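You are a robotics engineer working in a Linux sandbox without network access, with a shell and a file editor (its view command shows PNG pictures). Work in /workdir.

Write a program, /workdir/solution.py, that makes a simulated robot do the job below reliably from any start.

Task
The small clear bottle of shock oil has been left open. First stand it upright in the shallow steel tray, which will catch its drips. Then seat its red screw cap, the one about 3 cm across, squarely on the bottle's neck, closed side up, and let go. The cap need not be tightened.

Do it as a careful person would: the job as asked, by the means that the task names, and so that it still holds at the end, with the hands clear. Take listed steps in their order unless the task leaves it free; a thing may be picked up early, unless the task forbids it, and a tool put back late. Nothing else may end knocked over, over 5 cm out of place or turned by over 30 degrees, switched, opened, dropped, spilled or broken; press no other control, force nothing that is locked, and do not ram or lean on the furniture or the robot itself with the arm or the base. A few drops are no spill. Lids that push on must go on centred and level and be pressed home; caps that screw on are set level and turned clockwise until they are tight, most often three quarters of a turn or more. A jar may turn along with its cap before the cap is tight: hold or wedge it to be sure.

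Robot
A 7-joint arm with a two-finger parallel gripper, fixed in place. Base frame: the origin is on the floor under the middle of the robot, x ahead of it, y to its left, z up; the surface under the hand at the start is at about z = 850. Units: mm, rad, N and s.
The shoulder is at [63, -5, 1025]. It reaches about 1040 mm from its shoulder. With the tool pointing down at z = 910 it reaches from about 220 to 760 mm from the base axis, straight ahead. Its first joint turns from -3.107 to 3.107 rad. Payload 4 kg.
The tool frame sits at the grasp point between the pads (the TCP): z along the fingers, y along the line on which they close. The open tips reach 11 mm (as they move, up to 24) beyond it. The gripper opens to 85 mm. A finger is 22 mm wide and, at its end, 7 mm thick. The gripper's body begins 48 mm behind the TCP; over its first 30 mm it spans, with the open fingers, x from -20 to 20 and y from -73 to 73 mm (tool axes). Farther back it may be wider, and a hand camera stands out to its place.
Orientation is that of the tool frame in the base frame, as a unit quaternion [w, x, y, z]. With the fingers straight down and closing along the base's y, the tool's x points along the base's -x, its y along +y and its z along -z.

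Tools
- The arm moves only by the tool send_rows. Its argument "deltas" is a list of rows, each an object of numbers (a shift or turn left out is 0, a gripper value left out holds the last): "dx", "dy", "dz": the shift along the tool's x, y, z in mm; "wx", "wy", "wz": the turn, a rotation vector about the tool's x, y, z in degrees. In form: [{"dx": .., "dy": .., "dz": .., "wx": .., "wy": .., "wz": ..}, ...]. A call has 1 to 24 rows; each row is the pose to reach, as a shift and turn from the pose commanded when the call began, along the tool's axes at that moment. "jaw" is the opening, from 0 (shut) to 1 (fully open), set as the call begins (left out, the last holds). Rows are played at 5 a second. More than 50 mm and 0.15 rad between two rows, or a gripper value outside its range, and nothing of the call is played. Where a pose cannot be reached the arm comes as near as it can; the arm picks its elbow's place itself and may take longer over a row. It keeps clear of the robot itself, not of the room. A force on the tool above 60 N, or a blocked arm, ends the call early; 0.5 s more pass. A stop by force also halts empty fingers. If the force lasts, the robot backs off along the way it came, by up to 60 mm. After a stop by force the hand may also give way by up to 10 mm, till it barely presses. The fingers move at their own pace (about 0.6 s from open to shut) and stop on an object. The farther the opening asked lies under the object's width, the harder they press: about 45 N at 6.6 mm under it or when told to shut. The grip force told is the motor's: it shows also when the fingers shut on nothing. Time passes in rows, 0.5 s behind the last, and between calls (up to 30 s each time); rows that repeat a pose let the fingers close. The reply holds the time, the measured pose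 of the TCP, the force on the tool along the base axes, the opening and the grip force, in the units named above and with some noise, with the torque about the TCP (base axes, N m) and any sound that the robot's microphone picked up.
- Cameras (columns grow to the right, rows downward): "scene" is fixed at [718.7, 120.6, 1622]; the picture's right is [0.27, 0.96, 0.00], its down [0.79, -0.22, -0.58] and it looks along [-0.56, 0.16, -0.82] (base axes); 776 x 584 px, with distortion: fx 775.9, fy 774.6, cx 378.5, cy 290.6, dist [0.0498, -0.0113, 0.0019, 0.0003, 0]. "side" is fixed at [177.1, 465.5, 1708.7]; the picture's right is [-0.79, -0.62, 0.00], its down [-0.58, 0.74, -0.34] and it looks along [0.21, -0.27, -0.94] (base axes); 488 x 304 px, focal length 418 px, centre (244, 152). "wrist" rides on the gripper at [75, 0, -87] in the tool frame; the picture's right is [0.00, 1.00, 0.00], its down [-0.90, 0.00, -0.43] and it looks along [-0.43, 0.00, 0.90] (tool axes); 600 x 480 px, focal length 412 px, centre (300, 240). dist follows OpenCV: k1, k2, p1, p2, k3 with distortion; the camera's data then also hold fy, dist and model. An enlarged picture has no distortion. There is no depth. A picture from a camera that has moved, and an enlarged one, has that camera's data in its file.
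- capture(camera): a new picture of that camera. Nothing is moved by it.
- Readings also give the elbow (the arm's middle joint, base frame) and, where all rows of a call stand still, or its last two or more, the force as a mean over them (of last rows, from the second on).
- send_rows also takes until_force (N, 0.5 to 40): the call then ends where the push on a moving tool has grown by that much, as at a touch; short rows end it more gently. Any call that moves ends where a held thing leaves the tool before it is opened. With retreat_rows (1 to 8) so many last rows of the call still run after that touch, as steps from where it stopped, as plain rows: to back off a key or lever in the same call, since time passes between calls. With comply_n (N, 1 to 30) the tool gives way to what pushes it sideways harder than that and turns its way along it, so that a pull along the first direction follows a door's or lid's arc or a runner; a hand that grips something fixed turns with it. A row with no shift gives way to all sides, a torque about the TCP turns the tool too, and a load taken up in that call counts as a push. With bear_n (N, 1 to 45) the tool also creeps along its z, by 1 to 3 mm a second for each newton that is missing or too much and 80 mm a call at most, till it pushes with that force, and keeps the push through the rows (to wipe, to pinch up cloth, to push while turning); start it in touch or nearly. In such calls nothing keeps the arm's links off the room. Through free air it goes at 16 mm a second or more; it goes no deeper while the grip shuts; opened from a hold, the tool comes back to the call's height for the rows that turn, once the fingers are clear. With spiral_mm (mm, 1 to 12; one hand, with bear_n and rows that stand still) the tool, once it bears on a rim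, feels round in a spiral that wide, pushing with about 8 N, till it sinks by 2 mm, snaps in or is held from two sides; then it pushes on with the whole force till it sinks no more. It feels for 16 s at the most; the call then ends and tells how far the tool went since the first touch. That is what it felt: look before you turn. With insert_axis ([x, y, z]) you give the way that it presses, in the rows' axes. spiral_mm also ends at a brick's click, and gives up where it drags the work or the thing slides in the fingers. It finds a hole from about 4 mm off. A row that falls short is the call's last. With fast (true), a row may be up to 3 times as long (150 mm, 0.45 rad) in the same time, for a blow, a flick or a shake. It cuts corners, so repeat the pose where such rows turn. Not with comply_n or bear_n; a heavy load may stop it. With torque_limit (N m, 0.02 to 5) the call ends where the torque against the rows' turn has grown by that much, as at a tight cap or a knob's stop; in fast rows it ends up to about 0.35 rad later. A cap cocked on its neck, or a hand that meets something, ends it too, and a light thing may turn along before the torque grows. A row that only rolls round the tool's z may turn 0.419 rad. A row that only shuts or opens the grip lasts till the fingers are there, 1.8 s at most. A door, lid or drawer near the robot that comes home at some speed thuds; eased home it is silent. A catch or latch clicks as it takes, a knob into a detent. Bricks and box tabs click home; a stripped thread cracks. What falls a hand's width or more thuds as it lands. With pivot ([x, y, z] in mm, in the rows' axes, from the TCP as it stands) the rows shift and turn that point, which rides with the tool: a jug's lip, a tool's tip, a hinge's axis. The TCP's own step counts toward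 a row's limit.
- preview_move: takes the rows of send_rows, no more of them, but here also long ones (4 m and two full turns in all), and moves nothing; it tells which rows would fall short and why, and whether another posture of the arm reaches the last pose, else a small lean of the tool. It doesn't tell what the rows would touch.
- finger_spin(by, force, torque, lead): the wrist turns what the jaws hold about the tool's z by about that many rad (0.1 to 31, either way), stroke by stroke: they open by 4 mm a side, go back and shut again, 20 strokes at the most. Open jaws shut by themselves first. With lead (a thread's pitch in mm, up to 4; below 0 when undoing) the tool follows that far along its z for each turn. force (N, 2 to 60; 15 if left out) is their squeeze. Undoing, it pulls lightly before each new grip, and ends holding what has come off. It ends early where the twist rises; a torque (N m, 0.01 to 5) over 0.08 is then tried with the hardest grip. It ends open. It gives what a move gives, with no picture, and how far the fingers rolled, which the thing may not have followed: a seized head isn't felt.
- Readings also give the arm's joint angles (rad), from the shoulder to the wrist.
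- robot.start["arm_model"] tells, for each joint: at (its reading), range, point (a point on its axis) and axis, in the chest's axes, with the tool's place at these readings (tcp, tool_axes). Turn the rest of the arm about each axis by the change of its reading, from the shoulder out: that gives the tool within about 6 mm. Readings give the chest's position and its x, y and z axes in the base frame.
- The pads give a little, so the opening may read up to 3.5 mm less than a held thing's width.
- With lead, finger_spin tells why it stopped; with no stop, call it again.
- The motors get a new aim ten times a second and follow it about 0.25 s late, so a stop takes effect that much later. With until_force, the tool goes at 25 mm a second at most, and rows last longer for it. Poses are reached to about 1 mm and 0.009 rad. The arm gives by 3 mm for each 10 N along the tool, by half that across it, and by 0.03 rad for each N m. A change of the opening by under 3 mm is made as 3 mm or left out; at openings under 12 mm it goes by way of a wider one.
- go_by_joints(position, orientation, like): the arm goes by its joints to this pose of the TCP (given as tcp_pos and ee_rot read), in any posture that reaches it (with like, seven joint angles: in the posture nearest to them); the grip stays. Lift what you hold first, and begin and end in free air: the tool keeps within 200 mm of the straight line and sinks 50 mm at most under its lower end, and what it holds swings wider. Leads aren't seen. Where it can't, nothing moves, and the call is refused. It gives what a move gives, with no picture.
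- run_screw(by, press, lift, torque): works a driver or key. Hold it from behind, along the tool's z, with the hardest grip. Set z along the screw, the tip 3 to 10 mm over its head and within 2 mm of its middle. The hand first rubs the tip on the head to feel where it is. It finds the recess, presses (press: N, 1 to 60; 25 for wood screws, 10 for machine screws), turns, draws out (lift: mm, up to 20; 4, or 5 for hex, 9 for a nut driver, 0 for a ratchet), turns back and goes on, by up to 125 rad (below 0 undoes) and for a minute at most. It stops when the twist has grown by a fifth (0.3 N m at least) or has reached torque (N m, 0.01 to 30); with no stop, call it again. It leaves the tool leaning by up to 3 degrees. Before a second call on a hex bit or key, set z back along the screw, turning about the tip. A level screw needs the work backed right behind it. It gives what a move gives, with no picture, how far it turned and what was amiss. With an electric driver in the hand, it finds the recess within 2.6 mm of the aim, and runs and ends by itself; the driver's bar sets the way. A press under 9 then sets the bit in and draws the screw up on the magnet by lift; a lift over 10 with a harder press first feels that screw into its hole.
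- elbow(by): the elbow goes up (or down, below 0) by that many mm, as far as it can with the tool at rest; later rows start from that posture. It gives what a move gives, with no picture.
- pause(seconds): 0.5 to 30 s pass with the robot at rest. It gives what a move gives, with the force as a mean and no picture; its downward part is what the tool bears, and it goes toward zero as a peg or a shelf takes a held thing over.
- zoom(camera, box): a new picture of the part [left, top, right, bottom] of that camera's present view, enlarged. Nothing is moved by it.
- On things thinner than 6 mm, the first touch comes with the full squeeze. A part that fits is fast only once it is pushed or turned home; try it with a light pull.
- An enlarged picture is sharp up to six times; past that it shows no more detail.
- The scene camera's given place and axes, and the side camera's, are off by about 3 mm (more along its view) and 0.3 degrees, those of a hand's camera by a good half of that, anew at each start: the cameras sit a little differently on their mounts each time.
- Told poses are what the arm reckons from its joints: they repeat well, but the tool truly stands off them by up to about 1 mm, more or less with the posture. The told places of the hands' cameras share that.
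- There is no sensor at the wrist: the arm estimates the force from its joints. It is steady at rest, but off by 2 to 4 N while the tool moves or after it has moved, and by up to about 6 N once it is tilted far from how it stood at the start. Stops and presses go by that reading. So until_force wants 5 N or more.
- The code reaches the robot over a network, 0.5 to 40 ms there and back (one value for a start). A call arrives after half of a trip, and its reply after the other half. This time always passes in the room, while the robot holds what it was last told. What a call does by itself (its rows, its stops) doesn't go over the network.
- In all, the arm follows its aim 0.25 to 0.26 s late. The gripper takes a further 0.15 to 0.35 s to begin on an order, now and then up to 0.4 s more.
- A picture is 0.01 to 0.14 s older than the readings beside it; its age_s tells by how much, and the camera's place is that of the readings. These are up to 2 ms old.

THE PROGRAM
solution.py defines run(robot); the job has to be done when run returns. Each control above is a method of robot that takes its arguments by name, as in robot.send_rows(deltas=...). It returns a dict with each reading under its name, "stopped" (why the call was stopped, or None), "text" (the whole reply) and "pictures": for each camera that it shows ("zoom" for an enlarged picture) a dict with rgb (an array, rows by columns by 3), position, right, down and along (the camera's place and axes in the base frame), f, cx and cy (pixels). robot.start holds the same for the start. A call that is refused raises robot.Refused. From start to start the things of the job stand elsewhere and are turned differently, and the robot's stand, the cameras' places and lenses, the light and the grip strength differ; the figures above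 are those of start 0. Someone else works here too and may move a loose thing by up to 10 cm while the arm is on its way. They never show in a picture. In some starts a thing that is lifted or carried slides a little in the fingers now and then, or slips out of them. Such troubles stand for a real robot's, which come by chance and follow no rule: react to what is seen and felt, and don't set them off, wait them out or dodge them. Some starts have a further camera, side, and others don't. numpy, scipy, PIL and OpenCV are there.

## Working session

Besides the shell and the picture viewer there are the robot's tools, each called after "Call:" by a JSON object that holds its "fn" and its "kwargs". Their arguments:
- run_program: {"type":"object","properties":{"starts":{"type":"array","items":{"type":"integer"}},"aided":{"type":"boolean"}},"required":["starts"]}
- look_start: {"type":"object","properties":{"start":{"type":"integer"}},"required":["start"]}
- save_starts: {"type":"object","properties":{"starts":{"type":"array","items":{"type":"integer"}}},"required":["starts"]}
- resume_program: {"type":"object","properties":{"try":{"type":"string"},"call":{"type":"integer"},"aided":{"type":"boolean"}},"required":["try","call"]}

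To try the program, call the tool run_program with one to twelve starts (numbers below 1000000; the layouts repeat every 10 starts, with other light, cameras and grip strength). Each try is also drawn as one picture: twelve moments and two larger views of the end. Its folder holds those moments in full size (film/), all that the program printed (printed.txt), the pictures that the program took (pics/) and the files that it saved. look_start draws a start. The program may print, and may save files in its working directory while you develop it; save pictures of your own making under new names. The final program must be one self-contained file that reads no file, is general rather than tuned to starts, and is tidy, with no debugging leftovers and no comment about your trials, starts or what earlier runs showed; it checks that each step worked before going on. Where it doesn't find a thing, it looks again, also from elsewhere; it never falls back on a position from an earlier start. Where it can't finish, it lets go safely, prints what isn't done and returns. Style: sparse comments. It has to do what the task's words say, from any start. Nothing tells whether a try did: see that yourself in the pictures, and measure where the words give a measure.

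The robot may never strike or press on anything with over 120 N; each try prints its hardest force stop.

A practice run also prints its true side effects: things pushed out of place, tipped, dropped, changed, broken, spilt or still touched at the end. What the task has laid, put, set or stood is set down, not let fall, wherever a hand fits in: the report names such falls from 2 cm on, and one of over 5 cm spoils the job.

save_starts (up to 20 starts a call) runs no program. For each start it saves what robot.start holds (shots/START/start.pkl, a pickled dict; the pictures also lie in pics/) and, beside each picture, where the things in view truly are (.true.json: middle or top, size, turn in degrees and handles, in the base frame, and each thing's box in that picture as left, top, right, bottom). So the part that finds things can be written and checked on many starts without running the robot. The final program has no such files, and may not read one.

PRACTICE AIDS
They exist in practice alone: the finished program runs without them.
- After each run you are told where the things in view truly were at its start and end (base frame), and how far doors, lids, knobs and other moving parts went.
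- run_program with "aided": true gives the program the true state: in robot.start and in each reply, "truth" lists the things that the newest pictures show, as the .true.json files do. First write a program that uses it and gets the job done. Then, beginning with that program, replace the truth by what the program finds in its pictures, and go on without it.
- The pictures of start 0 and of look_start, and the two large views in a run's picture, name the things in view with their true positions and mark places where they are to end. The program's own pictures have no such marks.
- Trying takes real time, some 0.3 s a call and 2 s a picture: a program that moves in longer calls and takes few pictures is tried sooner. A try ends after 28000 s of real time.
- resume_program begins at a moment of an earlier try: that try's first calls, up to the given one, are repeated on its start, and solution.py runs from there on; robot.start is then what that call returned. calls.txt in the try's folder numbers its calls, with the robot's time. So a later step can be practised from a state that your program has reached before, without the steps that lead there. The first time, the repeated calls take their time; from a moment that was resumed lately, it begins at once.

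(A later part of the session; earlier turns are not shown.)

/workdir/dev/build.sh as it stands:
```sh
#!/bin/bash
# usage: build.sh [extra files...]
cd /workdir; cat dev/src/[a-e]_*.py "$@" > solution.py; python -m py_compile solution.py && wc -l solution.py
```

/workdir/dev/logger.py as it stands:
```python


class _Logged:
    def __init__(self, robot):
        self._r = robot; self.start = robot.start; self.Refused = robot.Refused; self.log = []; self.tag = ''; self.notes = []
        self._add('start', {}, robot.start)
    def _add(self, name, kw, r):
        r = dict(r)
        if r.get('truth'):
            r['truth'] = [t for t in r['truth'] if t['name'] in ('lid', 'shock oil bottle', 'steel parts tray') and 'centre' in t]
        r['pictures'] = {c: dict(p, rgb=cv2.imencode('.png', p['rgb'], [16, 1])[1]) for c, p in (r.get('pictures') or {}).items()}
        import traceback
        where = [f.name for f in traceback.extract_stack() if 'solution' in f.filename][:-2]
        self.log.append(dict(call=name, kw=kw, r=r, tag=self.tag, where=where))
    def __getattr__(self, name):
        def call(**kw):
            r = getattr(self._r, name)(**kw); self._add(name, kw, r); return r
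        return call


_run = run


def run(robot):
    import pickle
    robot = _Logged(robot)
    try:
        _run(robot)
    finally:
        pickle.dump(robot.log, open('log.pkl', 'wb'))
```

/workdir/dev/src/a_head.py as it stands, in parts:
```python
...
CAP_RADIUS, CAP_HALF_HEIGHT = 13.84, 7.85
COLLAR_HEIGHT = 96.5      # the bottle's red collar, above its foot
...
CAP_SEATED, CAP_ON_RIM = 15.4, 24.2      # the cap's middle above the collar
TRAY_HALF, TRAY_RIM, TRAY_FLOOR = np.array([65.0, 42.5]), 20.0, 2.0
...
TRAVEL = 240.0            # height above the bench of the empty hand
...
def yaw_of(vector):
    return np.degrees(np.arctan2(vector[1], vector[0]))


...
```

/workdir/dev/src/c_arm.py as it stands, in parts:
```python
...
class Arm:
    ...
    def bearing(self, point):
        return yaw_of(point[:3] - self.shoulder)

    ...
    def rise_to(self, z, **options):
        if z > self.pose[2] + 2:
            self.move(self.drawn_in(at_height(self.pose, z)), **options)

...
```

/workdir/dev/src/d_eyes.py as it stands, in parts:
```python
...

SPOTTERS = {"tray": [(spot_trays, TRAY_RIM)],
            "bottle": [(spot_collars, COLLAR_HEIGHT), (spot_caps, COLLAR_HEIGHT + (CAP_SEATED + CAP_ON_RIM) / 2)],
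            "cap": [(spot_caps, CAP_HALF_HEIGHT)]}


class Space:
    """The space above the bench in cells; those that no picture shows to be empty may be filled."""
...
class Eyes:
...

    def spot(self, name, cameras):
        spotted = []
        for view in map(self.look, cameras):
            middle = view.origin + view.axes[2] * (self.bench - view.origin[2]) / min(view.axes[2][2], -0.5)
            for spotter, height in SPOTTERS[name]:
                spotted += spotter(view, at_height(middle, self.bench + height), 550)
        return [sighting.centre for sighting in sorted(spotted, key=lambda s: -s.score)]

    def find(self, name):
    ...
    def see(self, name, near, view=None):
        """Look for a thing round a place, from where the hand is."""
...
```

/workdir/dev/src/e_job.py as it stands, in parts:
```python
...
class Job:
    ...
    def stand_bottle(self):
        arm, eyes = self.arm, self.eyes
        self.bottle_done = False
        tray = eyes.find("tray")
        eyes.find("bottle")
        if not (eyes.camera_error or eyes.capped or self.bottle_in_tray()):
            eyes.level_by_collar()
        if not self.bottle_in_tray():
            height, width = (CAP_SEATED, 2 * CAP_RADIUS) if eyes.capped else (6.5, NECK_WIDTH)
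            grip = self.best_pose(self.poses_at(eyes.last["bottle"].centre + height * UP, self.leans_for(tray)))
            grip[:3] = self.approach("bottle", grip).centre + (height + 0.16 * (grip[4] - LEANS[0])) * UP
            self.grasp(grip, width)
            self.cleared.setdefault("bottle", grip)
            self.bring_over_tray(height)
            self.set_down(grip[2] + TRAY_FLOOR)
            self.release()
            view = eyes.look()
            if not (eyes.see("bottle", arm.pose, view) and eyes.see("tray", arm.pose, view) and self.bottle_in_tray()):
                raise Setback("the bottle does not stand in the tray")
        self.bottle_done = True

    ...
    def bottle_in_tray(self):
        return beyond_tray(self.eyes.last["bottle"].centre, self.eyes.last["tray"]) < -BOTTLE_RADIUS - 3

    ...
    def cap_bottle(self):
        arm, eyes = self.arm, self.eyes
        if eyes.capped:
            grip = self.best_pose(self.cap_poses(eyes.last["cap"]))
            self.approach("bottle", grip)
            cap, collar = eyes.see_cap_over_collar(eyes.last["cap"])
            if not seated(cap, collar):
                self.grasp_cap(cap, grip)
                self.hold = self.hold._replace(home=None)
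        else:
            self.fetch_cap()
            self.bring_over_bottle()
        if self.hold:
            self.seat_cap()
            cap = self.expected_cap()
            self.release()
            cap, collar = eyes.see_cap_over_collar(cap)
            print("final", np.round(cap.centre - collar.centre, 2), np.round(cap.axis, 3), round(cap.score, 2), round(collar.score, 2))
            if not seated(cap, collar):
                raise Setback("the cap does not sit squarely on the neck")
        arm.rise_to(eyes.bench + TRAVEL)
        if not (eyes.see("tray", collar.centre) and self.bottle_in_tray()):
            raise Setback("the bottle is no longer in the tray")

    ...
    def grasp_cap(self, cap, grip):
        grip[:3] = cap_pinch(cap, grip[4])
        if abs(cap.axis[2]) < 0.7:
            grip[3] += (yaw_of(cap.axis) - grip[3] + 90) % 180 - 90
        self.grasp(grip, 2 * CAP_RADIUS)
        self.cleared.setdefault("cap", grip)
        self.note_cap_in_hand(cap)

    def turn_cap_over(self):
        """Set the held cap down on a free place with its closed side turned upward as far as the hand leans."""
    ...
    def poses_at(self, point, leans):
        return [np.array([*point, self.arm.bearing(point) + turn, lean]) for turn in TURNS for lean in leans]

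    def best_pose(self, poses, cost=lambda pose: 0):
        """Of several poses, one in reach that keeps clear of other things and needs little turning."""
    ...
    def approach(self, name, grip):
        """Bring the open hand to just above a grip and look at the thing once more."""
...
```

Call:
{"fn": "run_program", "kwargs": {"starts": [2,8,20,23,29,31], "aided": true}}

```text
start 2: the program ran to its end; ended at 90 s after 83 calls; force stops 0; side effects: none; picture: runs/017_start2/film.png
truly, at the start (base frame, mm): shock oil bottle middle [571.0, 392.0, 906.0], turned 38.0 degrees; steel parts tray top [363.0, 448.0, 852.0], turned -45.0 degrees; lid middle [490.0, 207.0, 858.0], turned -45.0 degrees; steel parts tray middle [363.0, 448.0, 860.0], turned -45.0 degrees
truly, at the end (base frame, mm): shock oil bottle middle [361.0, 449.0, 908.0], turned 56.0 degrees; steel parts tray top [363.0, 448.0, 852.0], turned -45.0 degrees; lid middle [361.0, 449.0, 963.0], turned -21.0 degrees; steel parts tray middle [363.0, 448.0, 860.0], turned -45.0 degrees; front right wheel middle [679.0, 425.0, 966.0], turned to -0.0 degrees (shut 0.0, open 360.0); cream pack balance plug middle [729.0, 481.0, 988.0], turned 10.0 degrees; light kit lead middle [692.0, 430.0, 859.0], turned -45.0 degrees; radio power switch middle [478.0, 803.0, 892.0], slid to 0.0 (shut 0.0, open 10.0); front left wheel middle [751.0, 353.0, 938.0], turned to -0.0 degrees (shut 0.0, open 360.0); steering stick middle [537.0, 798.0, 913.0], turned to -0.0 degrees (shut 0.0, open 25.0); crawler chassis middle [773.0, 448.0, 967.0], turned -45.0 degrees
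truly, parts that move: front right wheel turns from 0 (shut) to 360 (open) degrees: -0 at the start, -0 to -0 on the way, -0 at the end; front left wheel turns from 0 (shut) to 360 (open) degrees: -0 at the start, -0 to -0 on the way, -0 at the end; steering tie rod turns from 0 (shut) to 30 (open) degrees: -0 at the start, -0 to -0 on the way, -0 at the end; steering stick turns from 0 (shut) to 25 (open) degrees: -0 at the start, -0 to -0 on the way, -0 at the end; radio power switch slides from 0 (shut) to 10 (open) mm: 0 at the start, 0 to 0 on the way, 0 at the end; throttle stick turns from 0 (shut) to 25 (open) degrees: 0 at the start, 0 to 0 on the way, 0 at the end; rear right wheel turns from 0 (shut) to 360 (open) degrees: -0 at the start, -0 to -0 on the way, -0 at the end; battery strap turns from 0 (shut) to 180 (open) degrees: 180 at the start, 180 to 180 on the way, 180 at the end
see tray [364.2 451.2 870. ] [-0.71  0.71  0.  ] 0.97
see bottle [496.5 221.5 946.5] [0. 0. 1.] 0.0
see bottle [489.8 209.3 860.1] [0. 0. 1.] 0.95
see bottle [492.5 221.6 972.3] [-0.31  0.95  0.  ] 0.0
see bottle [429.2 318.2 946.5] [0. 0. 1.] 0.0
see bottle [489.  209.5 860.3] [0. 0. 1.] 0.99
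see bottle [425.4 317.4 972.3] [-0.31 -0.95 -0.  ] 0.0
see bottle [637.8 672.7 925. ] [0. 0. 1.] 0.46
see bottle [685.  725.1 978.1] [0. 0. 1.] 0.34
see bottle [ 610.8  654.9 1000.3] [ 0.37 -0.93  0.  ] 0.45
see bottle [568.6 632.7 999.1] [ 0.  0. -1.] 0.3
see bottle [571.  393.5 947.3] [0. 0. 1.] 1.0
pose [572. 394. 953.   8.  10.] -30 0 0
see bottle [572.  393.5 946.5] [0. 0. 1.] 1.0
pose [364. 451. 953.  26.  10.] -30 0 0
carry 0
see tray [364.2 451.2 870. ] [-0.71  0.71  0.  ] 0.96
see bottle [363.5 452.1 948.4] [0. 0. 1.] 0.99
see tray [364.6 451.6 870. ] [-0.71  0.71  0.  ] 0.96
see cap [490.3 209.1 859.7] [0. 0. 1.] 0.95
pose [490. 209. 860.  -4.  10.] -30 0 0
see cap [489.3 209.  860.4] [0. 0. 1.] 0.87
pose [363. 452. 988.  26.  10.] -30 0 0
carry 0 0 0 0
see bottle [363.7 451.8 948.6] [0. 0. 1.] 0.83
miss [ -0.17  -2.3  -11.28] 1.3 0.98 1.0
miss [-0.95 -0.52  0.12] 1.3 0.94 1.0
miss [ 0.31  0.11 -0.15] 1.2 0.98 1.0
sank 9.2
final [-0.21 -0.13 16.03] [0.019 0.012 1.   ] 0.82 1.0
see tray [364.3 450.9 870. ] [-0.71  0.71  0.  ] 0.96
Done: the bottle stands in the tray and its cap sits on the neck.

start 8: the program ran to its end; ended at 81 s after 68 calls; force stops 0; side effects: none; picture: runs/017_start8/film.png
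truly, at the start (base frame, mm): shock oil bottle middle [443.0, 236.0, 906.0], turned 140.0 degrees; steel parts tray top [336.0, 421.0, 852.0], turned -45.0 degrees; lid middle [463.0, 180.0, 858.0], turned -45.0 degrees; steel parts tray middle [336.0, 421.0, 860.0], turned -45.0 degrees
truly, at the end (base frame, mm): shock oil bottle middle [337.0, 422.0, 908.0], turned 165.0 degrees; steel parts tray top [336.0, 421.0, 852.0], turned -45.0 degrees; lid middle [337.0, 422.0, 963.0], turned -13.0 degrees; steel parts tray middle [336.0, 421.0, 860.0], turned -45.0 degrees; front right wheel middle [644.0, 390.0, 966.0], turned to -0.0 degrees (shut 0.0, open 360.0); right steering knuckle middle [651.0, 382.0, 963.0], turned to 0.0 degrees (shut 0.0, open 28.0); steering tie rod middle [670.0, 342.0, 957.0], turned to -0.0 degrees (shut 0.0, open 30.0); steering servo arm middle [676.0, 346.0, 962.0], turned to 0.0 degrees (shut 0.0, open 30.0); battery strap middle [703.0, 465.0, 1003.0], turned to 180.0 degrees (shut 0.0, open 180.0); light kit lead middle [656.0, 395.0, 859.0], turned -45.0 degrees; radio power switch middle [442.0, 768.0, 892.0], slid to 0.0 (shut 0.0, open 10.0); steering stick middle [502.0, 762.0, 913.0], turned to -0.0 degrees (shut 0.0, open 25.0); front left wheel middle [716.0, 317.0, 938.0], turned to -0.0 degrees (shut 0.0, open 360.0); battery pack middle [749.0, 422.0, 989.0], turned -45.0 degrees; crawler chassis middle [738.0, 412.0, 967.0], turned -45.0 degrees
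truly, parts that move: front right wheel turns from 0 (shut) to 360 (open) degrees: -0 at the start, -0 to -0 on the way, -0 at the end; right steering knuckle turns from 0 (shut) to 28 (open) degrees: 0 at the start, 0 to 0 on the way, 0 at the end; steering tie rod turns from 0 (shut) to 30 (open) degrees: -0 at the start, -0 to -0 on the way, -0 at the end; steering servo arm turns from 0 (shut) to 30 (open) degrees: 0 at the start, 0 to 0 on the way, 0 at the end; battery strap turns from 0 (shut) to 180 (open) degrees: 180 at the start, 180 to 180 on the way, 180 at the end; front left wheel turns from 0 (shut) to 360 (open) degrees: -0 at the start, -0 to -0 on the way, -0 at the end; radio power switch slides from 0 (shut) to 10 (open) mm: 0 at the start, 0 to 0 on the way, 0 at the end; steering stick turns from 0 (shut) to 25 (open) degrees: -0 at the start, -0 to -0 on the way, -0 at the end
see tray [336.1 421.7 870. ] [-0.71  0.71  0.  ] 0.97
see bottle [442.4 237.2 945.1] [0. 0. 1.] 1.0
pose [441. 237. 953.   2.  10.] -30 0 0
see bottle [441.5 236.8 946.1] [0. 0. 1.] 1.0
pose [336. 422. 953.  27.  10.] -30 0 0
carry 0
see tray [336.1 421.7 870. ] [-0.71  0.71  0.  ] 0.96
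see bottle [336.9 421.8 948.1] [0. 0. 1.] 1.0
see tray [334.1 421.7 870. ] [-0.71  0.71  0.  ] 0.95
see cap [461.5 181.4 859.3] [0. 0. 1.] 0.93
pose [462. 181. 859.  -6.  10.] -30 0 0
see cap [461.6 181.2 858.8] [0. 0. 1.] 0.89
pose [337. 422. 987.  27.  10.] -30 0 0
carry 0 0 0 0
see bottle [336.8 421.8 948.1] [0. 0. 1.] 0.88
miss [ -1.29  -0.79 -12.9 ] -1.2 0.93 1.0
miss [ 0.32 -0.15 -0.25] -0.1 0.99 1.0
sank 8.8
final [-0.25 -0.12 15.97] [-0.005 -0.007  1.   ] 0.83 1.0
see tray [336.5 422.1 870. ] [-0.71  0.71  0.  ] 0.93
Done: the bottle stands in the tray and its cap sits on the neck.

start 20: the program ran to its end; ended at 89 s after 86 calls; force stops 0; side effects: none; picture: runs/017_start20/film.png
truly, at the start (base frame, mm): shock oil bottle middle [455.0, 391.0, 906.0], turned -8.0 degrees; steel parts tray top [314.0, 399.0, 852.0], turned -45.0 degrees; lid middle [441.0, 158.0, 858.0], turned -45.0 degrees; steel parts tray middle [314.0, 399.0, 860.0], turned -45.0 degrees
truly, at the end (base frame, mm): shock oil bottle middle [314.0, 400.0, 908.0], turned 7.0 degrees; steel parts tray top [314.0, 399.0, 852.0], turned -45.0 degrees; lid middle [314.0, 400.0, 963.0], turned -10.0 degrees; steel parts tray middle [314.0, 399.0, 860.0], turned -45.0 degrees; front right wheel middle [644.0, 390.0, 966.0], turned to -0.0 degrees (shut 0.0, open 360.0); right steering knuckle middle [651.0, 382.0, 963.0], turned to 0.0 degrees (shut 0.0, open 28.0); steering tie rod middle [670.0, 342.0, 957.0], turned to -0.0 degrees (shut 0.0, open 30.0); steering servo arm middle [677.0, 346.0, 962.0], turned to 0.0 degrees (shut 0.0, open 30.0); cream pack balance plug middle [694.0, 446.0, 988.0], turned 10.0 degrees; battery strap middle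 [703.0, 465.0, 1003.0], turned to 180.0 degrees (shut 0.0, open 180.0); balance wire middle [708.0, 440.0, 995.0]; cream pack plug middle [705.0, 482.0, 1009.0], turned 141.0 degrees; balance wire middle [709.0, 437.0, 996.0]; balance wire middle [711.0, 440.0, 996.0]; light kit lead middle [657.0, 395.0, 859.0], turned -45.0 degrees; pack wire middle [721.0, 460.0, 1002.0]
truly, parts that move: front right wheel turns from 0 (shut) to 360 (open) degrees: -0 at the start, -0 to -0 on the way, -0 at the end; right steering knuckle turns from 0 (shut) to 28 (open) degrees: 0 at the start, 0 to 0 on the way, 0 at the end; steering tie rod turns from 0 (shut) to 30 (open) degrees: -0 at the start, -0 to -0 on the way, -0 at the end; steering servo arm turns from 0 (shut) to 30 (open) degrees: 0 at the start, 0 to 0 on the way, 0 at the end; front left wheel turns from 0 (shut) to 360 (open) degrees: -0 at the start, -0 to -0 on the way, -0 at the end; battery strap turns from 0 (shut) to 180 (open) degrees: 180 at the start, 180 to 180 on the way, 180 at the end; left steering knuckle turns from 0 (shut) to 28 (open) degrees: 0 at the start, 0 to 0 on the way, 0 at the end; radio power switch slides from 0 (shut) to 10 (open) mm: 0 at the start, 0 to 0 on the way, 0 at the end
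see tray [314.6 398.2 870. ] [-0.71  0.71  0.  ] 0.93
see bottle [521.6 117.5 946.5] [0. 0. 1.] 0.0
see bottle [446.4 155.9 838. ] [0. 0. 1.] 0.51
see bottle [517.7 118.4 972.3] [-0.31  0.95  0.  ] 0.0
see bottle [420.6 184.2 946.5] [0. 0. 1.] 0.0
see bottle [494.5 149.1 759.9] [0. 0. 1.] 0.33
see bottle [416.7 184.2 972.3] [-0.31  0.95  0.  ] 0.0
see bottle [458.1 389.3 940.6] [0. 0. 1.] 1.0
pose [454. 388. 953.  15.  10.] -30 0 0
see bottle [454.2 388.3 946.8] [0. 0. 1.] 1.0
pose [315. 398. 953.  27.  10.] -30 0 0
carry 0
see tray [314.6 395.7 870. ] [-0.71  0.71  0.  ] 0.97
see bottle [315.  396.9 948.7] [0. 0. 1.] 1.0
see tray [315.3 398.  870. ] [-0.71  0.71  0.  ] 0.95
see cap [438.3 156.  860.1] [0. 0. 1.] 0.91
pose [438. 156. 860.  -8.  10.] -30 0 0
see cap [438.5 155.8 860.7] [0. 0. 1.] 0.87
pose [315. 397. 988.  27.  10.] -30 0 0
carry 0 0 0 0
see bottle [315.2 396.9 948.8] [0. 0. 1.] 0.82
miss [ -2.22   0.29 -10.22] -0.1 0.98 0.99
miss [ 0.03 -0.22 -0.01] -0.2 0.97 1.0
sank -0.5
miss [ 0.94 -0.09  0.29] -0.2 0.97 1.0
miss [-0.04  0.22 -0.83] -0.1 0.96 1.0
sank 9.0
final [-0.15 -0.07 15.81] [0.02  0.005 1.   ] 0.85 1.0
see tray [314.2 398.  870. ] [-0.71  0.71  0.  ] 0.95
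Done: the bottle stands in the tray and its cap sits on the neck.

start 23: the program ran to its end; ended at 99 s after 83 calls; force stops 0; side effects: none; picture: runs/017_start23/film.png
truly, at the start (base frame, mm): shock oil bottle middle [633.0, 120.0, 906.0], turned -132.0 degrees; steel parts tray top [527.0, 470.0, 852.0], turned -45.0 degrees; lid middle [654.0, 230.0, 858.0], turned -45.0 degrees
truly, at the end (base frame, mm): shock oil bottle middle [526.0, 473.0, 908.0], turned -98.0 degrees; steel parts tray top [527.0, 470.0, 852.0], turned -45.0 degrees; lid middle [526.0, 473.0, 963.0], turned -21.0 degrees; steel parts tray middle [527.0, 470.0, 860.0], turned -45.0 degrees; front right wheel middle [750.0, 354.0, 966.0], turned to -0.0 degrees (shut 0.0, open 360.0); right steering knuckle middle [757.0, 347.0, 963.0], turned to 0.0 degrees (shut 0.0, open 28.0); cream pack plug middle [811.0, 447.0, 1009.0], turned 142.0 degrees; battery strap middle [809.0, 430.0, 1003.0], turned to 180.0 degrees (shut 0.0, open 180.0); cream pack balance plug middle [800.0, 411.0, 988.0], turned 10.0 degrees; balance wire middle [813.0, 405.0, 995.0]; balance wire middle [815.0, 402.0, 996.0]; balance wire middle [817.0, 405.0, 996.0]; pack wire middle [827.0, 424.0, 1002.0]; pack wire middle [830.0, 427.0, 1003.0]; steering stick middle [608.0, 727.0, 913.0], turned to -0.0 degrees (shut 0.0, open 25.0); steering tie rod middle [776.0, 307.0, 957.0], turned to -0.0 degrees (shut 0.0, open 30.0)
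truly, parts that move: front right wheel turns from 0 (shut) to 360 (open) degrees: -0 at the start, -0 to -0 on the way, -0 at the end; right steering knuckle turns from 0 (shut) to 28 (open) degrees: 0 at the start, 0 to 0 on the way, 0 at the end; battery strap turns from 0 (shut) to 180 (open) degrees: 180 at the start, 180 to 180 on the way, 180 at the end; radio power switch slides from 0 (shut) to 10 (open) mm: 0 at the start, 0 to 0 on the way, 0 at the end; steering stick turns from 0 (shut) to 25 (open) degrees: -0 at the start, -0 to -0 on the way, -0 at the end; steering tie rod turns from 0 (shut) to 30 (open) degrees: -0 at the start, -0 to -0 on the way, -0 at the end; steering servo arm turns from 0 (shut) to 30 (open) degrees: 0 at the start, 0 to 0 on the way, 0 at the end; left steering knuckle turns from 0 (shut) to 28 (open) degrees: 0 at the start, 0 to 0 on the way, 0 at the end
see tray [524.8 473.7 870. ] [-0.71  0.71  0.  ] 0.97
see bottle [632.8 121.2 946.2] [0. 0. 1.] 0.97
pose [633. 121. 953. -18.  20.] -30 0 0
see bottle [632.9 121.1 946.7] [0. 0. 1.] 0.97
pose [525. 474. 955.  16.  20.] -30 0 0
carry 0
see tray [527.3 473.7 870. ] [-0.71  0.71  0.  ] 0.91
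see bottle [525.4 474.6 948.7] [0. 0. 1.] 1.0
see tray [525.3 471.3 870. ] [-0.71  0.71  0.  ] 0.89
see cap [653.1 231.6 859.7] [0. 0. 1.] 0.93
pose [653. 232. 860.  -9.  20.] -30 0 0
see cap [652.4 231.9 860.1] [0. 0. 1.] 0.82
pose [525. 475. 988.  16.  20.] -30 0 0
carry 0 0 0 0
see bottle [525.1 474.8 948.9] [0. 0. 1.] 1.0
miss [ -1.9   -2.1  -10.34] -1.1 0.97 1.0
miss [-0.05  0.61 -0.44] -1.0 0.98 1.0
miss [ 0.29 -0.53 -0.18] -1.1 0.97 1.0
miss [-0.07  0.52  0.76] -1.0 0.96 1.0
sank 8.8
final [-0.04 -0.03 15.35] [0.009 0.002 1.   ] 0.94 1.0
see tray [527.2 472.4 870. ] [-0.71  0.71  0.  ] 0.76
Done: the bottle stands in the tray and its cap sits on the neck.

start 29: the program ran to its end; ended at 86 s after 83 calls; force stops 0; side effects: none; picture: runs/017_start29/film.png
truly, at the start (base frame, mm): shock oil bottle middle [457.0, 328.0, 906.0], turned 62.0 degrees; steel parts tray top [435.0, 521.0, 852.0], turned -45.0 degrees; lid middle [563.0, 280.0, 858.0], turned -45.0 degrees; front right wheel middle [644.0, 390.0, 966.0], turned to -0.0 degrees (shut 0.0, open 360.0); steering tie rod middle [670.0, 342.0, 957.0], turned to -0.0 degrees (shut 0.0, open 30.0); steering servo arm middle [676.0, 346.0, 962.0], turned to 0.0 degrees (shut 0.0, open 30.0); front left wheel middle [716.0, 317.0, 938.0], turned to -0.0 degrees (shut 0.0, open 360.0); cream pack balance plug middle [694.0, 446.0, 988.0], turned 10.0 degrees; balance wire middle [709.0, 437.0, 996.0]; balance wire middle [707.0, 440.0, 995.0]; balance wire middle [711.0, 441.0, 996.0]; battery strap middle [703.0, 465.0, 1003.0], turned to 180.0 degrees (shut 0.0, open 180.0); light kit lead middle [656.0, 395.0, 859.0], turned -45.0 degrees; pack wire middle [721.0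, 460.0, 1002.0]; cream pack plug middle [705.0, 483.0, 1009.0], turned 142.0 degrees; pack wire middle [724.0, 463.0, 1003.0]
truly, at the end (base frame, mm): shock oil bottle middle [436.0, 521.0, 908.0], turned 74.0 degrees; steel parts tray top [435.0, 521.0, 852.0], turned -45.0 degrees; lid middle [436.0, 521.0, 963.0], turned -20.0 degrees; steel parts tray middle [435.0, 521.0, 860.0], turned -45.0 degrees; front right wheel middle [644.0, 390.0, 966.0], turned to -0.0 degrees (shut 0.0, open 360.0); cream pack plug middle [705.0, 483.0, 1009.0], turned 142.0 degrees; cream pack balance plug middle [694.0, 446.0, 988.0], turned 10.0 degrees; battery strap middle [703.0, 465.0, 1003.0], turned to 180.0 degrees (shut 0.0, open 180.0); balance wire middle [707.0, 440.0, 995.0]; balance wire middle [709.0, 437.0, 996.0]; balance wire middle [711.0, 441.0, 996.0]; pack wire middle [721.0, 460.0, 1002.0]; pack wire middle [724.0, 463.0, 1003.0]; steering tie rod middle [670.0, 342.0, 957.0], turned to -0.0 degrees (shut 0.0, open 30.0); steering stick middle [502.0, 762.0, 913.0], turned to -0.0 degrees (shut 0.0, open 25.0); controller lead middle [727.0, 447.0, 971.0]
truly, parts that move: front right wheel turns from 0 (shut) to 360 (open) degrees: -0 at the start, -0 to -0 on the way, -0 at the end; steering tie rod turns from 0 (shut) to 30 (open) degrees: -0 at the start, -0 to -0 on the way, -0 at the end; steering servo arm turns from 0 (shut) to 30 (open) degrees: 0 at the start, 0 to 0 on the way, 0 at the end; front left wheel turns from 0 (shut) to 360 (open) degrees: -0 at the start, -0 to -0 on the way, -0 at the end; battery strap turns from 0 (shut) to 180 (open) degrees: 180 at the start, 180 to 180 on the way, 180 at the end; left steering knuckle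 turns from 0 (shut) to 28 (open) degrees: 0 at the start, 0 to 0 on the way, 0 at the end; steering stick turns from 0 (shut) to 25 (open) degrees: -0 at the start, -0 to -0 on the way, -0 at the end; radio power switch slides from 0 (shut) to 10 (open) mm: 0 at the start, 0 to 0 on the way, 0 at the end
see tray [434.3 520.3 870. ] [-0.71  0.71  0.  ] 0.96
see bottle [712.7 206.4 928.3] [0. 0. 1.] 0.25
see bottle [629.3 336.3 946.5] [0. 0. 1.] 0.0
see bottle [537.3 294.3 966.3] [0. 0. 1.] 0.0
see bottle [628.7 341.  984. ] [-0.73  0.69  0.  ] 0.32
see bottle [454.2 326.  945.2] [0. 0. 1.] 1.0
pose [453. 326. 953.  10.  10.] -30 0 0
see bottle [454.7 326.4 947.3] [0. 0. 1.] 1.0
pose [434. 520. 954.  24.  10.] -30 0 0
carry 0
see tray [434.3 520.3 870. ] [-0.71  0.71  0.  ] 0.96
see bottle [434.2 519.9 949.2] [0. 0. 1.] 1.0
see tray [434.7 518.3 870. ] [-0.71  0.71  0.  ] 0.96
see cap [559.4 279.2 860.2] [0. 0. 1.] 0.93
pose [559. 279. 860.  -1.  10.] -30 0 0
see cap [559.6 279.3 859.6] [0. 0. 1.] 0.94
pose [434. 520. 988.  24.  10.] -30 0 0
carry 0 0 0 0
see bottle [434.2 520.  949.2] [0. 0. 1.] 0.89
miss [ -1.23   0.06 -13.68] -0.9 0.99 1.0
miss [ 0.03 -0.55 -0.16] -0.8 0.97 1.0
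miss [-0.56  0.2   0.07] -0.8 0.98 1.0
miss [0.9  0.01 0.31] -0.8 0.97 1.0
miss [ 0.09 -0.52  0.52] -0.8 0.99 1.0
sank 8.8
final [-0.26 -0.07 15.95] [0.006 0.001 1.   ] 0.86 1.0
see tray [434.5 519.9 870. ] [-0.71  0.71  0.  ] 0.96
Done: the bottle stands in the tray and its cap sits on the neck.

start 31: the program ran to its end; ended at 81 s after 76 calls; force stops 0; side effects: none; picture: runs/017_start31/film.png
truly, at the start (base frame, mm): shock oil bottle middle [501.0, 364.0, 906.0], turned -175.0 degrees; steel parts tray top [475.0, 490.0, 852.0], turned -45.0 degrees; lid middle [602.0, 249.0, 858.0], turned -45.0 degrees
truly, at the end (base frame, mm): shock oil bottle middle [476.0, 492.0, 908.0], turned -165.0 degrees; steel parts tray top [475.0, 490.0, 852.0], turned -45.0 degrees; lid middle [476.0, 492.0, 963.0], turned -28.0 degrees; steel parts tray middle [475.0, 490.0, 860.0], turned -45.0 degrees; front right wheel middle [714.0, 390.0, 966.0], turned to -0.0 degrees (shut 0.0, open 360.0); right steering knuckle middle [722.0, 382.0, 963.0], turned to 0.0 degrees (shut 0.0, open 28.0); cream pack plug middle [776.0, 483.0, 1009.0], turned 142.0 degrees; battery strap middle [773.0, 465.0, 1003.0], turned to 180.0 degrees (shut 0.0, open 180.0); pack wire middle [791.0, 460.0, 1002.0]; pack wire middle [794.0, 463.0, 1003.0]; steering tie rod middle [741.0, 342.0, 957.0], turned to -0.0 degrees (shut 0.0, open 30.0); steering stick middle [572.0, 762.0, 913.0], turned to -0.0 degrees (shut 0.0, open 25.0); radio power switch middle [513.0, 768.0, 892.0], slid to 0.0 (shut 0.0, open 10.0); light kit lead middle [727.0, 395.0, 859.0], turned -45.0 degrees; battery pack middle [819.0, 422.0, 989.0], turned -45.0 degrees; crawler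 chassis middle [809.0, 412.0, 967.0], turned -45.0 degrees
truly, parts that move: front right wheel turns from 0 (shut) to 360 (open) degrees: -0 at the start, -0 to -0 on the way, -0 at the end; right steering knuckle turns from 0 (shut) to 28 (open) degrees: 0 at the start, 0 to 0 on the way, 0 at the end; battery strap turns from 0 (shut) to 180 (open) degrees: 180 at the start, 180 to 180 on the way, 180 at the end; steering tie rod turns from 0 (shut) to 30 (open) degrees: -0 at the start, -0 to -0 on the way, -0 at the end; radio power switch slides from 0 (shut) to 10 (open) mm: 0 at the start, 0 to 0 on the way, 0 at the end; steering stick turns from 0 (shut) to 25 (open) degrees: -0 at the start, -0 to -0 on the way, -0 at the end; front left wheel turns from 0 (shut) to 360 (open) degrees: -0 at the start, -0 to -0 on the way, -0 at the end; steering servo arm turns from 0 (shut) to 30 (open) degrees: 0 at the start, 0 to 0 on the way, 0 at the end
see tray [477.7 492.2 870. ] [-0.71  0.71  0.  ] 0.97
see bottle [815.8 535.2 946. ] [0. 0. 1.] 0.23
see bottle [908.7 459.6 965. ] [0. 0. 1.] 0.39
see bottle [886.4 593.5 966.5] [0. 0. 1.] 0.33
see bottle [845.8 443.  956.5] [0.38 0.92 0.  ] 0.53
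see bottle [912.9 459.5 977.8] [-0.45  0.89  0.  ] 0.25
see bottle [850.4 540.9 951.9] [0. 0. 1.] 0.33
see bottle [694.7 293.  946.5] [0. 0. 1.] 0.0
see bottle [ 615.   290.9 1058.8] [-0.72  0.69  0.  ] 0.38
see bottle [502.9 364.6 946.2] [0. 0. 1.] 1.0
pose [503. 365. 953.   9.  10.] -30 0 0
see bottle [502.5 365.  946.8] [0. 0. 1.] 1.0
pose [478. 492. 953.  20.  10.] -30 0 0
carry 0
see tray [477.7 492.2 870. ] [-0.71  0.71  0.  ] 0.96
see bottle [478.3 492.4 949. ] [0. 0. 1.] 0.99
see tray [478.5 492.6 870. ] [-0.71  0.71  0.  ] 0.95
see cap [604.  250.  859.7] [0. 0. 1.] 0.89
pose [604. 250. 860.  -5.  20.] -30 0 0
see cap [602.  249.4 860.1] [0. 0. 1.] 0.85
pose [478. 492. 988.  20.  20.] -30 0 0
carry 0 0 0 0
see bottle [478.1 492.3 949.2] [0. 0. 1.] 0.99
miss [-0.75 -1.07 -9.94] -0.8 0.96 0.99
miss [ 0.08  0.13 -0.19] -0.8 0.97 1.0
sank 9.2
final [-0.3  -0.11 15.7 ] [0.002 0.004 1.   ] 0.95 1.0
see tray [477.8 492.6 870. ] [-0.71  0.71  0.  ] 0.72
Done: the bottle stands in the tray and its cap sits on the neck.
```

```bash
cd /workdir; python - <<'E'
def sub(f,a,b,n=1):
    s=open(f).read(); assert s.count(a)==n,(f,a,s.count(a)); open(f,'w').write(s.replace(a,b))
f='dev/src/d_eyes.py'
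sub(f,'''SPOTTERS = {"tray": [(spot_trays, TRAY_RIM)],
            "bottle": [(spot_collars, COLLAR_HEIGHT), (spot_caps, COLLAR_HEIGHT + (CAP_SEATED + CAP_ON_RIM) / 2)],
            "cap": [(spot_caps, CAP_HALF_HEIGHT)]}


''','')
sub(f,'in SPOTTERS[name]:','in self.spotters(name):',2)
sub(f,'''    def spot(self, name, cameras):
''','''    def spotters(self, name):
        """What to look for, and how high above the bench."""
        bottle = [(spot_collars, COLLAR_HEIGHT)]
        if "cap" in self.last:
            bottle.append((spot_caps, COLLAR_HEIGHT + (CAP_SEATED + CAP_ON_RIM) / 2))
        return {"tray": [(spot_trays, TRAY_RIM)], "bottle": bottle, "cap": [(spot_caps, CAP_HALF_HEIGHT)]}[name]

    def spot(self, name, cameras):
''')
sub('dev/src/e_job.py','''        if not (eyes.see("tray", collar.centre) and self.bottle_in_tray()):
''','''        eyes.find("tray")
        if not self.bottle_in_tray():
''')
sub('dev/src/e_job.py','''        arm.rise_to(eyes.bench + TRAVEL)
        eyes.find("tray")
''','''        eyes.find("tray")
''')
E
cat > dev/exp_flip2.py <<'E'


def _fetch(self):
    arm, eyes = self.arm, self.eyes
    if not getattr(self, "spoiled", 0):
        self.spoiled = 1
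        global LEAN_AHEAD
        for step in range(1 + int(eyes.last["tray"].centre[1]) % 2):
            cap = eyes.find("cap")
            if step == 0:
                poses = self.poses_at(cap.centre, [30.0])
            else:
                b = arm.bearing(cap.centre)
                poses = [np.array([*cap.centre, b + (yaw_of(cap.axis) - b) % 360 - 360, l]) for l in (0., 10., 20., 30.)]
            grip = self.best_pose(poses, lambda p: -p[4] / 2 if step == 1 else 0)
            cap = self.approach("cap", grip)
            self.grasp_cap(cap, grip)
            LEAN_AHEAD = -52.0 if step == 1 else 38.0
            self.turn_cap_over()
            LEAN_AHEAD = 38.0
        _print("spoiled", step)
    _fetch0(self)


_fetch0 = Job.fetch_cap
Job.fetch_cap = _fetch
E
cat > dev/quiet.py <<'E'


_print = print
_NOTES = []
def print(*a):
    _NOTES.append(" ".join(map(str, a)))
    open("notes.txt", "w").write("\n".join(_NOTES))
    if a[0].split()[0] not in ("see", "pose", "carry", "miss") or (a[0] == "see" and a[1] == "cap" and a[3][2] < 0.9): _print(*a)
E
dev/build.sh dev/exp_flip2.py dev/quiet.py dev/logger.py
```

```text
1072 solution.py
```

Call:
{"fn": "run_program", "kwargs": {"starts": [22,25,27,31,24,26], "aided": true}}

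```text
start 22: the program ran to its end; ended at 276 s after 178 calls; force stops 0; side effects: none; picture: runs/018_start22/film.png
truly, at the start (base frame, mm): shock oil bottle middle [571.0, 392.0, 906.0], turned 38.0 degrees; steel parts tray top [363.0, 448.0, 852.0], turned -45.0 degrees; lid middle [490.0, 207.0, 858.0], turned -45.0 degrees; steel parts tray middle [363.0, 448.0, 860.0], turned -45.0 degrees
truly, at the end (base frame, mm): shock oil bottle middle [363.0, 448.0, 908.0], turned 57.0 degrees; steel parts tray top [363.0, 448.0, 852.0], turned -45.0 degrees; lid middle [363.0, 448.0, 963.0], turned -6.0 degrees; steel parts tray middle [363.0, 448.0, 860.0], turned -45.0 degrees; front right wheel middle [679.0, 425.0, 966.0], turned to -0.0 degrees (shut 0.0, open 360.0); steering tie rod middle [706.0, 377.0, 957.0], turned to -0.0 degrees (shut 0.0, open 30.0); steering servo arm middle [712.0, 382.0, 962.0], turned to 0.0 degrees (shut 0.0, open 30.0); battery strap middle [738.0, 500.0, 1003.0], turned to 180.0 degrees (shut 0.0, open 180.0)
truly, parts that move: front right wheel turns from 0 (shut) to 360 (open) degrees: -0 at the start, -0 to -0 on the way, -0 at the end; steering tie rod turns from 0 (shut) to 30 (open) degrees: -0 at the start, -0 to -0 on the way, -0 at the end; steering servo arm turns from 0 (shut) to 30 (open) degrees: 0 at the start, 0 to 0 on the way, 0 at the end; battery strap turns from 0 (shut) to 180 (open) degrees: 180 at the start, 180 to 180 on the way, 180 at the end; front left wheel turns from 0 (shut) to 360 (open) degrees: -0 at the start, -0 to -0 on the way, -0 at the end; rear right wheel turns from 0 (shut) to 360 (open) degrees: -0 at the start, -0 to -0 on the way, -0 at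 the end; charger mode key slides from 0 (shut) to 1 (open) mm: -0 at the start, -0 to -0 on the way, -0 at the end; steering stick turns from 0 (shut) to 25 (open) degrees: -0 at the start, -0 to -0 on the way, -0 at the end
Looking again: stopped in row 4: the held thing left the tool; the commanded pose is now the measured one
see cap [481.1 209.6 870.3] [-0.07 -1.    0.  ] 0.98
see cap [486.5 212.  863.4] [0.08 1.   0.  ] 0.98
spoiled 1
see cap [481.7 201.2 858.9] [ 0.  0. -1.] 0.97
see cap [480.3 201.7 858.9] [ 0.  0. -1.] 0.91
see cap [482.6 206.8 870.6] [-0.06 -1.    0.  ] 0.97
see cap [488.8 209.2 867.3] [0.06 1.   0.  ] 0.99
see cap [488.7 209.4 864.8] [0.08 1.   0.  ] 1.0
sank 9.0
final [-0.43 -0.18 16.35] [-0.002 -0.002  1.   ] 0.85 1.0
Done: the bottle stands in the tray and its cap sits on the neck.

start 25: the program ran to its end; ended at 257 s after 168 calls; force stops 0; side effects: none; picture: runs/018_start25/film.png
truly, at the start (base frame, mm): shock oil bottle middle [544.0, 460.0, 906.0], turned 108.0 degrees; steel parts tray top [379.0, 393.0, 852.0], turned -45.0 degrees; lid middle [506.0, 153.0, 858.0], turned -45.0 degrees; steel parts tray middle [379.0, 393.0, 860.0], turned -45.0 degrees
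truly, at the end (base frame, mm): shock oil bottle middle [381.0, 394.0, 908.0], turned 116.0 degrees; steel parts tray top [379.0, 393.0, 852.0], turned -45.0 degrees; lid middle [381.0, 394.0, 963.0], turned -45.0 degrees; steel parts tray middle [379.0, 393.0, 860.0], turned -45.0 degrees; front right wheel middle [715.0, 390.0, 966.0], turned to -0.0 degrees (shut 0.0, open 360.0)
truly, parts that move: front right wheel turns from 0 (shut) to 360 (open) degrees: -0 at the start, -0 to -0 on the way, -0 at the end; steering tie rod turns from 0 (shut) to 30 (open) degrees: -0 at the start, -0 to -0 on the way, -0 at the end; battery strap turns from 0 (shut) to 180 (open) degrees: 180 at the start, 180 to 180 on the way, 180 at the end; front left wheel turns from 0 (shut) to 360 (open) degrees: -0 at the start, -0 to -0 on the way, -0 at the end; rear right wheel turns from 0 (shut) to 360 (open) degrees: -0 at the start, -0 to -0 on the way, -0 at the end; steering stick turns from 0 (shut) to 25 (open) degrees: -0 at the start, -0 to -0 on the way, -0 at the end
see cap [502.4 151.6 869. ] [-0.19 -0.98  0.  ] 0.99
see cap [501.5 152.8 863.9] [-0.18 -0.98  0.  ] 1.0
spoiled 1
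see cap [502.1 145.4 858.2] [ 0.  0. -1.] 0.93
see cap [500.  145.4 859.2] [ 0.  0. -1.] 0.9
see cap [497.3 151.2 869.2] [-0.2  -0.98  0.  ] 0.97
see cap [496.6 153.5 864.7] [0.19 0.98 0.  ] 1.0
see cap [496.8 153.  863.7] [0.17 0.98 0.  ] 0.97
sank 8.5
final [-0.25 -0.09 15.97] [0.015 0.005 1.   ] 0.88 1.0
Done: the bottle stands in the tray and its cap sits on the neck.

start 27: the program ran to its end; ended at 156 s after 110 calls; force stops 0; side effects: none; picture: runs/018_start27/film.png
truly, at the start (base frame, mm): shock oil bottle middle [489.0, 439.0, 906.0], turned 14.0 degrees; steel parts tray top [367.0, 381.0, 852.0], turned -45.0 degrees; lid middle [494.0, 141.0, 858.0], turned -45.0 degrees; steel parts tray middle [367.0, 381.0, 860.0], turned -45.0 degrees
truly, at the end (base frame, mm): shock oil bottle middle [367.0, 385.0, 908.0], turned 19.0 degrees; steel parts tray top [367.0, 381.0, 852.0], turned -45.0 degrees; lid middle [367.0, 385.0, 963.0], turned 21.0 degrees; steel parts tray middle [367.0, 381.0, 860.0], turned -45.0 degrees; front right wheel middle [714.0, 390.0, 966.0], turned to -0.0 degrees (shut 0.0, open 360.0); right steering knuckle middle [722.0, 382.0, 963.0], turned to 0.0 degrees (shut 0.0, open 28.0); steering tie rod middle [741.0, 342.0, 957.0], turned to -0.0 degrees (shut 0.0, open 30.0)
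truly, parts that move: front right wheel turns from 0 (shut) to 360 (open) degrees: -0 at the start, -0 to -0 on the way, -0 at the end; right steering knuckle turns from 0 (shut) to 28 (open) degrees: 0 at the start, 0 to 0 on the way, 0 at the end; steering tie rod turns from 0 (shut) to 30 (open) degrees: -0 at the start, -0 to -0 on the way, -0 at the end; steering servo arm turns from 0 (shut) to 30 (open) degrees: 0 at the start, 0 to 0 on the way, 0 at the end; battery strap turns from 0 (shut) to 180 (open) degrees: 180 at the start, 180 to 180 on the way, 180 at the end; front left wheel turns from 0 (shut) to 360 (open) degrees: -0 at the start, -0 to -0 on the way, -0 at the end; charger mode key slides from 0 (shut) to 1 (open) mm: -0 at the start, -0 to -0 on the way, -0 at the end; charger minus key slides from 0 (shut) to 1 (open) mm: -0 at the start, -0 to -0 on the way, -0 at the end
spoiled 0
see cap [488.3 149.6 868.9] [-0.21 -0.98  0.  ] 1.0
see cap [489.8 145.4 864.3] [-0.21 -0.98  0.  ] 0.98
sank 8.8
final [-0.1  -0.07 15.63] [-0.005 -0.004  1.   ] 0.88 1.0
Done: the bottle stands in the tray and its cap sits on the neck.

start 31: the program ran to its end; ended at 275 s after 161 calls; force stops 0; side effects: none; picture: runs/018_start31/film.png
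truly, at the start (base frame, mm): shock oil bottle middle [501.0, 364.0, 906.0], turned -175.0 degrees; steel parts tray top [475.0, 490.0, 852.0], turned -45.0 degrees; lid middle [602.0, 249.0, 858.0], turned -45.0 degrees
truly, at the end (base frame, mm): shock oil bottle middle [475.0, 490.0, 908.0], turned -165.0 degrees; steel parts tray top [475.0, 490.0, 852.0], turned -45.0 degrees; lid middle [602.0, 244.0, 858.0], turned -39.0 degrees; steering tie rod middle [741.0, 342.0, 957.0], turned to -0.0 degrees (shut 0.0, open 30.0); steering servo arm middle [747.0, 346.0, 962.0], turned to 0.0 degrees (shut 0.0, open 30.0); front right wheel middle [714.0, 390.0, 966.0], turned to -0.0 degrees (shut 0.0, open 360.0); right steering knuckle middle [722.0, 382.0, 963.0], turned to 0.0 degrees (shut 0.0, open 28.0); balance wire middle [780.0, 437.0, 996.0]; cream pack balance plug middle [765.0, 446.0, 988.0], turned 10.0 degrees; balance wire middle [778.0, 440.0, 995.0]; balance wire middle [782.0, 441.0, 996.0]; battery strap middle [773.0, 465.0, 1003.0], turned to 180.0 degrees (shut 0.0, open 180.0); crawler chassis middle [809.0, 412.0, 967.0], turned -45.0 degrees; battery pack middle [819.0, 422.0, 989.0], turned -45.0 degrees; pack wire middle [791.0, 460.0, 1002.0]; pack wire middle [794.0, 463.0, 1003.0]
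truly, parts that move: front right wheel turns from 0 (shut) to 360 (open) degrees: -0 at the start, -0 to -0 on the way, -0 at the end; right steering knuckle turns from 0 (shut) to 28 (open) degrees: 0 at the start, 0 to 0 on the way, 0 at the end; battery strap turns from 0 (shut) to 180 (open) degrees: 180 at the start, 180 to 180 on the way, 180 at the end; steering tie rod turns from 0 (shut) to 30 (open) degrees: -0 at the start, -0 to -0 on the way, -0 at the end; radio power switch slides from 0 (shut) to 10 (open) mm: 0 at the start, 0 to 0 on the way, 0 at the end; steering stick turns from 0 (shut) to 25 (open) degrees: -0 at the start, -0 to -0 on the way, -0 at the end; throttle stick turns from 0 (shut) to 25 (open) degrees: 0 at the start, 0 to 0 on the way, 0 at the end; front left wheel turns from 0 (shut) to 360 (open) degrees: -0 at the start, -0 to -0 on the way, -0 at the end
spoiled 0
see cap [601.7 253.1 869.3] [-0.09 -1.    0.  ] 0.98
see cap [601.1 252.4 864.6] [0.11 0.99 0.  ] 0.97
see cap [601.  251.4 863.7] [-0.1 -1.   0. ] 1.0
see cap [601.2 252.6 863.7] [0.1 1.  0. ] 0.97
see cap [602.  239.7 858.2] [ 0.  0. -1.] 0.93
see cap [599.5 239.6 859.6] [ 0.  0. -1.] 0.92
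see cap [602.1 251.6 869.6] [-0.08 -1.    0.  ] 0.96
see cap [601.6 250.5 864.3] [0.09 1.   0.  ] 1.0
see cap [601.8 250.1 863.6] [0.1 1.  0. ] 1.0
Not done: the cap is not seated on the bottle (a place is out of reach).

start 24: the program ran to its end; ended at 253 s after 160 calls; force stops 0; side effects: none; picture: runs/018_start24/film.png
truly, at the start (base frame, mm): shock oil bottle middle [452.0, 246.0, 906.0], turned -107.0 degrees; steel parts tray top [343.0, 357.0, 852.0], turned -45.0 degrees; lid middle [470.0, 117.0, 858.0], turned -45.0 degrees; steel parts tray middle [343.0, 357.0, 860.0], turned -45.0 degrees
truly, at the end (base frame, mm): shock oil bottle middle [345.0, 361.0, 908.0], turned -88.0 degrees; steel parts tray top [343.0, 357.0, 852.0], turned -45.0 degrees; lid middle [345.0, 361.0, 963.0], turned -15.0 degrees; steel parts tray middle [343.0, 357.0, 860.0], turned -45.0 degrees; front right wheel middle [679.0, 354.0, 966.0], turned to -0.0 degrees (shut 0.0, open 360.0); right steering knuckle middle [687.0, 347.0, 963.0], turned to 0.0 degrees (shut 0.0, open 28.0); steering tie rod middle [706.0, 307.0, 957.0], turned to -0.0 degrees (shut 0.0, open 30.0); steering servo arm middle [712.0, 311.0, 962.0], turned to 0.0 degrees (shut 0.0, open 30.0)
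truly, parts that move: front right wheel turns from 0 (shut) to 360 (open) degrees: -0 at the start, -0 to -0 on the way, -0 at the end; right steering knuckle turns from 0 (shut) to 28 (open) degrees: 0 at the start, 0 to 0 on the way, 0 at the end; steering tie rod turns from 0 (shut) to 30 (open) degrees: -0 at the start, -0 to -0 on the way, -0 at the end; steering servo arm turns from 0 (shut) to 30 (open) degrees: 0 at the start, 0 to 0 on the way, 0 at the end; front left wheel turns from 0 (shut) to 360 (open) degrees: -0 at the start, -0 to -0 on the way, -0 at the end; battery strap turns from 0 (shut) to 180 (open) degrees: 180 at the start, 180 to 180 on the way, 180 at the end; radio power switch slides from 0 (shut) to 10 (open) mm: 0 at the start, 0 to 0 on the way, 0 at the end
see cap [465.6 120.7 870.4] [-0.23 -0.97  0.  ] 0.98
see cap [465.6 113.1 860.2] [0.07 1.   0.  ] 0.54
see cap [467.3 119.1 865. ] [-0.26 -0.96  0.  ] 0.94
spoiled 1
see cap [468.8 114.2 859.4] [ 0.  0. -1.] 0.95
see cap [467.4 114.7 860.3] [ 0.  0. -1.] 0.91
see cap [467.3 119.  871.1] [-0.23 -0.97  0.  ] 0.96
see cap [469.1 117.2 865.5] [0.23 0.97 0.  ] 1.0
see cap [469.  117.3 864.6] [0.22 0.97 0.  ] 1.0
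sank 8.8
final [-0.35 -0.13 16.18] [-0.002 -0.007  1.   ] 0.86 1.0
Done: the bottle stands in the tray and its cap sits on the neck.

start 26: the program ran to its end; ended at 160 s after 119 calls; force stops 0; side effects: none; picture: runs/018_start26/film.png
truly, at the start (base frame, mm): shock oil bottle middle [503.0, 306.0, 906.0], turned -76.0 degrees; steel parts tray top [493.0, 508.0, 852.0], turned -45.0 degrees; lid middle [621.0, 268.0, 858.0], turned -45.0 degrees
truly, at the end (base frame, mm): shock oil bottle middle [495.0, 510.0, 908.0], turned -61.0 degrees; steel parts tray top [493.0, 508.0, 852.0], turned -45.0 degrees; lid middle [495.0, 510.0, 963.0], turned -63.0 degrees; steel parts tray middle [493.0, 508.0, 860.0], turned -45.0 degrees; front right wheel middle [714.0, 390.0, 966.0], turned to -0.0 degrees (shut 0.0, open 360.0); right steering knuckle middle [722.0, 382.0, 963.0], turned to 0.0 degrees (shut 0.0, open 28.0); cream pack balance plug middle [765.0, 446.0, 988.0], turned 10.0 degrees; cream pack plug middle [776.0, 483.0, 1009.0], turned 142.0 degrees; battery strap middle [773.0, 465.0, 1003.0], turned to 180.0 degrees (shut 0.0, open 180.0); balance wire middle [778.0, 440.0, 995.0]; radio power switch middle [513.0, 768.0, 892.0], slid to 0.0 (shut 0.0, open 10.0); steering stick middle [572.0, 762.0, 913.0], turned to -0.0 degrees (shut 0.0, open 25.0); balance wire middle [780.0, 437.0, 996.0]; balance wire middle [782.0, 441.0, 996.0]; steering tie rod middle [741.0, 342.0, 957.0], turned to -0.0 degrees (shut 0.0, open 30.0); pack wire middle [791.0, 460.0, 1002.0]
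truly, parts that move: front right wheel turns from 0 (shut) to 360 (open) degrees: -0 at the start, -0 to -0 on the way, -0 at the end; right steering knuckle turns from 0 (shut) to 28 (open) degrees: 0 at the start, 0 to 0 on the way, 0 at the end; battery strap turns from 0 (shut) to 180 (open) degrees: 180 at the start, 180 to 180 on the way, 180 at the end; radio power switch slides from 0 (shut) to 10 (open) mm: 0 at the start, 0 to 0 on the way, 0 at the end; steering stick turns from 0 (shut) to 25 (open) degrees: -0 at the start, -0 to -0 on the way, -0 at the end; steering tie rod turns from 0 (shut) to 30 (open) degrees: -0 at the start, -0 to -0 on the way, -0 at the end; steering servo arm turns from 0 (shut) to 30 (open) degrees: 0 at the start, 0 to 0 on the way, 0 at the end; front left wheel turns from 0 (shut) to 360 (open) degrees: -0 at the start, -0 to -0 on the way, -0 at the end
spoiled 0
see cap [501.8 310.  868.9] [ 0.09 -1.    0.  ] 1.0
see cap [505.2 309.1 865.6] [ 0.1 -1.   0. ] 0.99
sank 9.3
final [-0.32 -0.13 15.78] [0.014 0.006 1.   ] 0.95 1.0
Done: the bottle stands in the tray and its cap sits on the neck.
```

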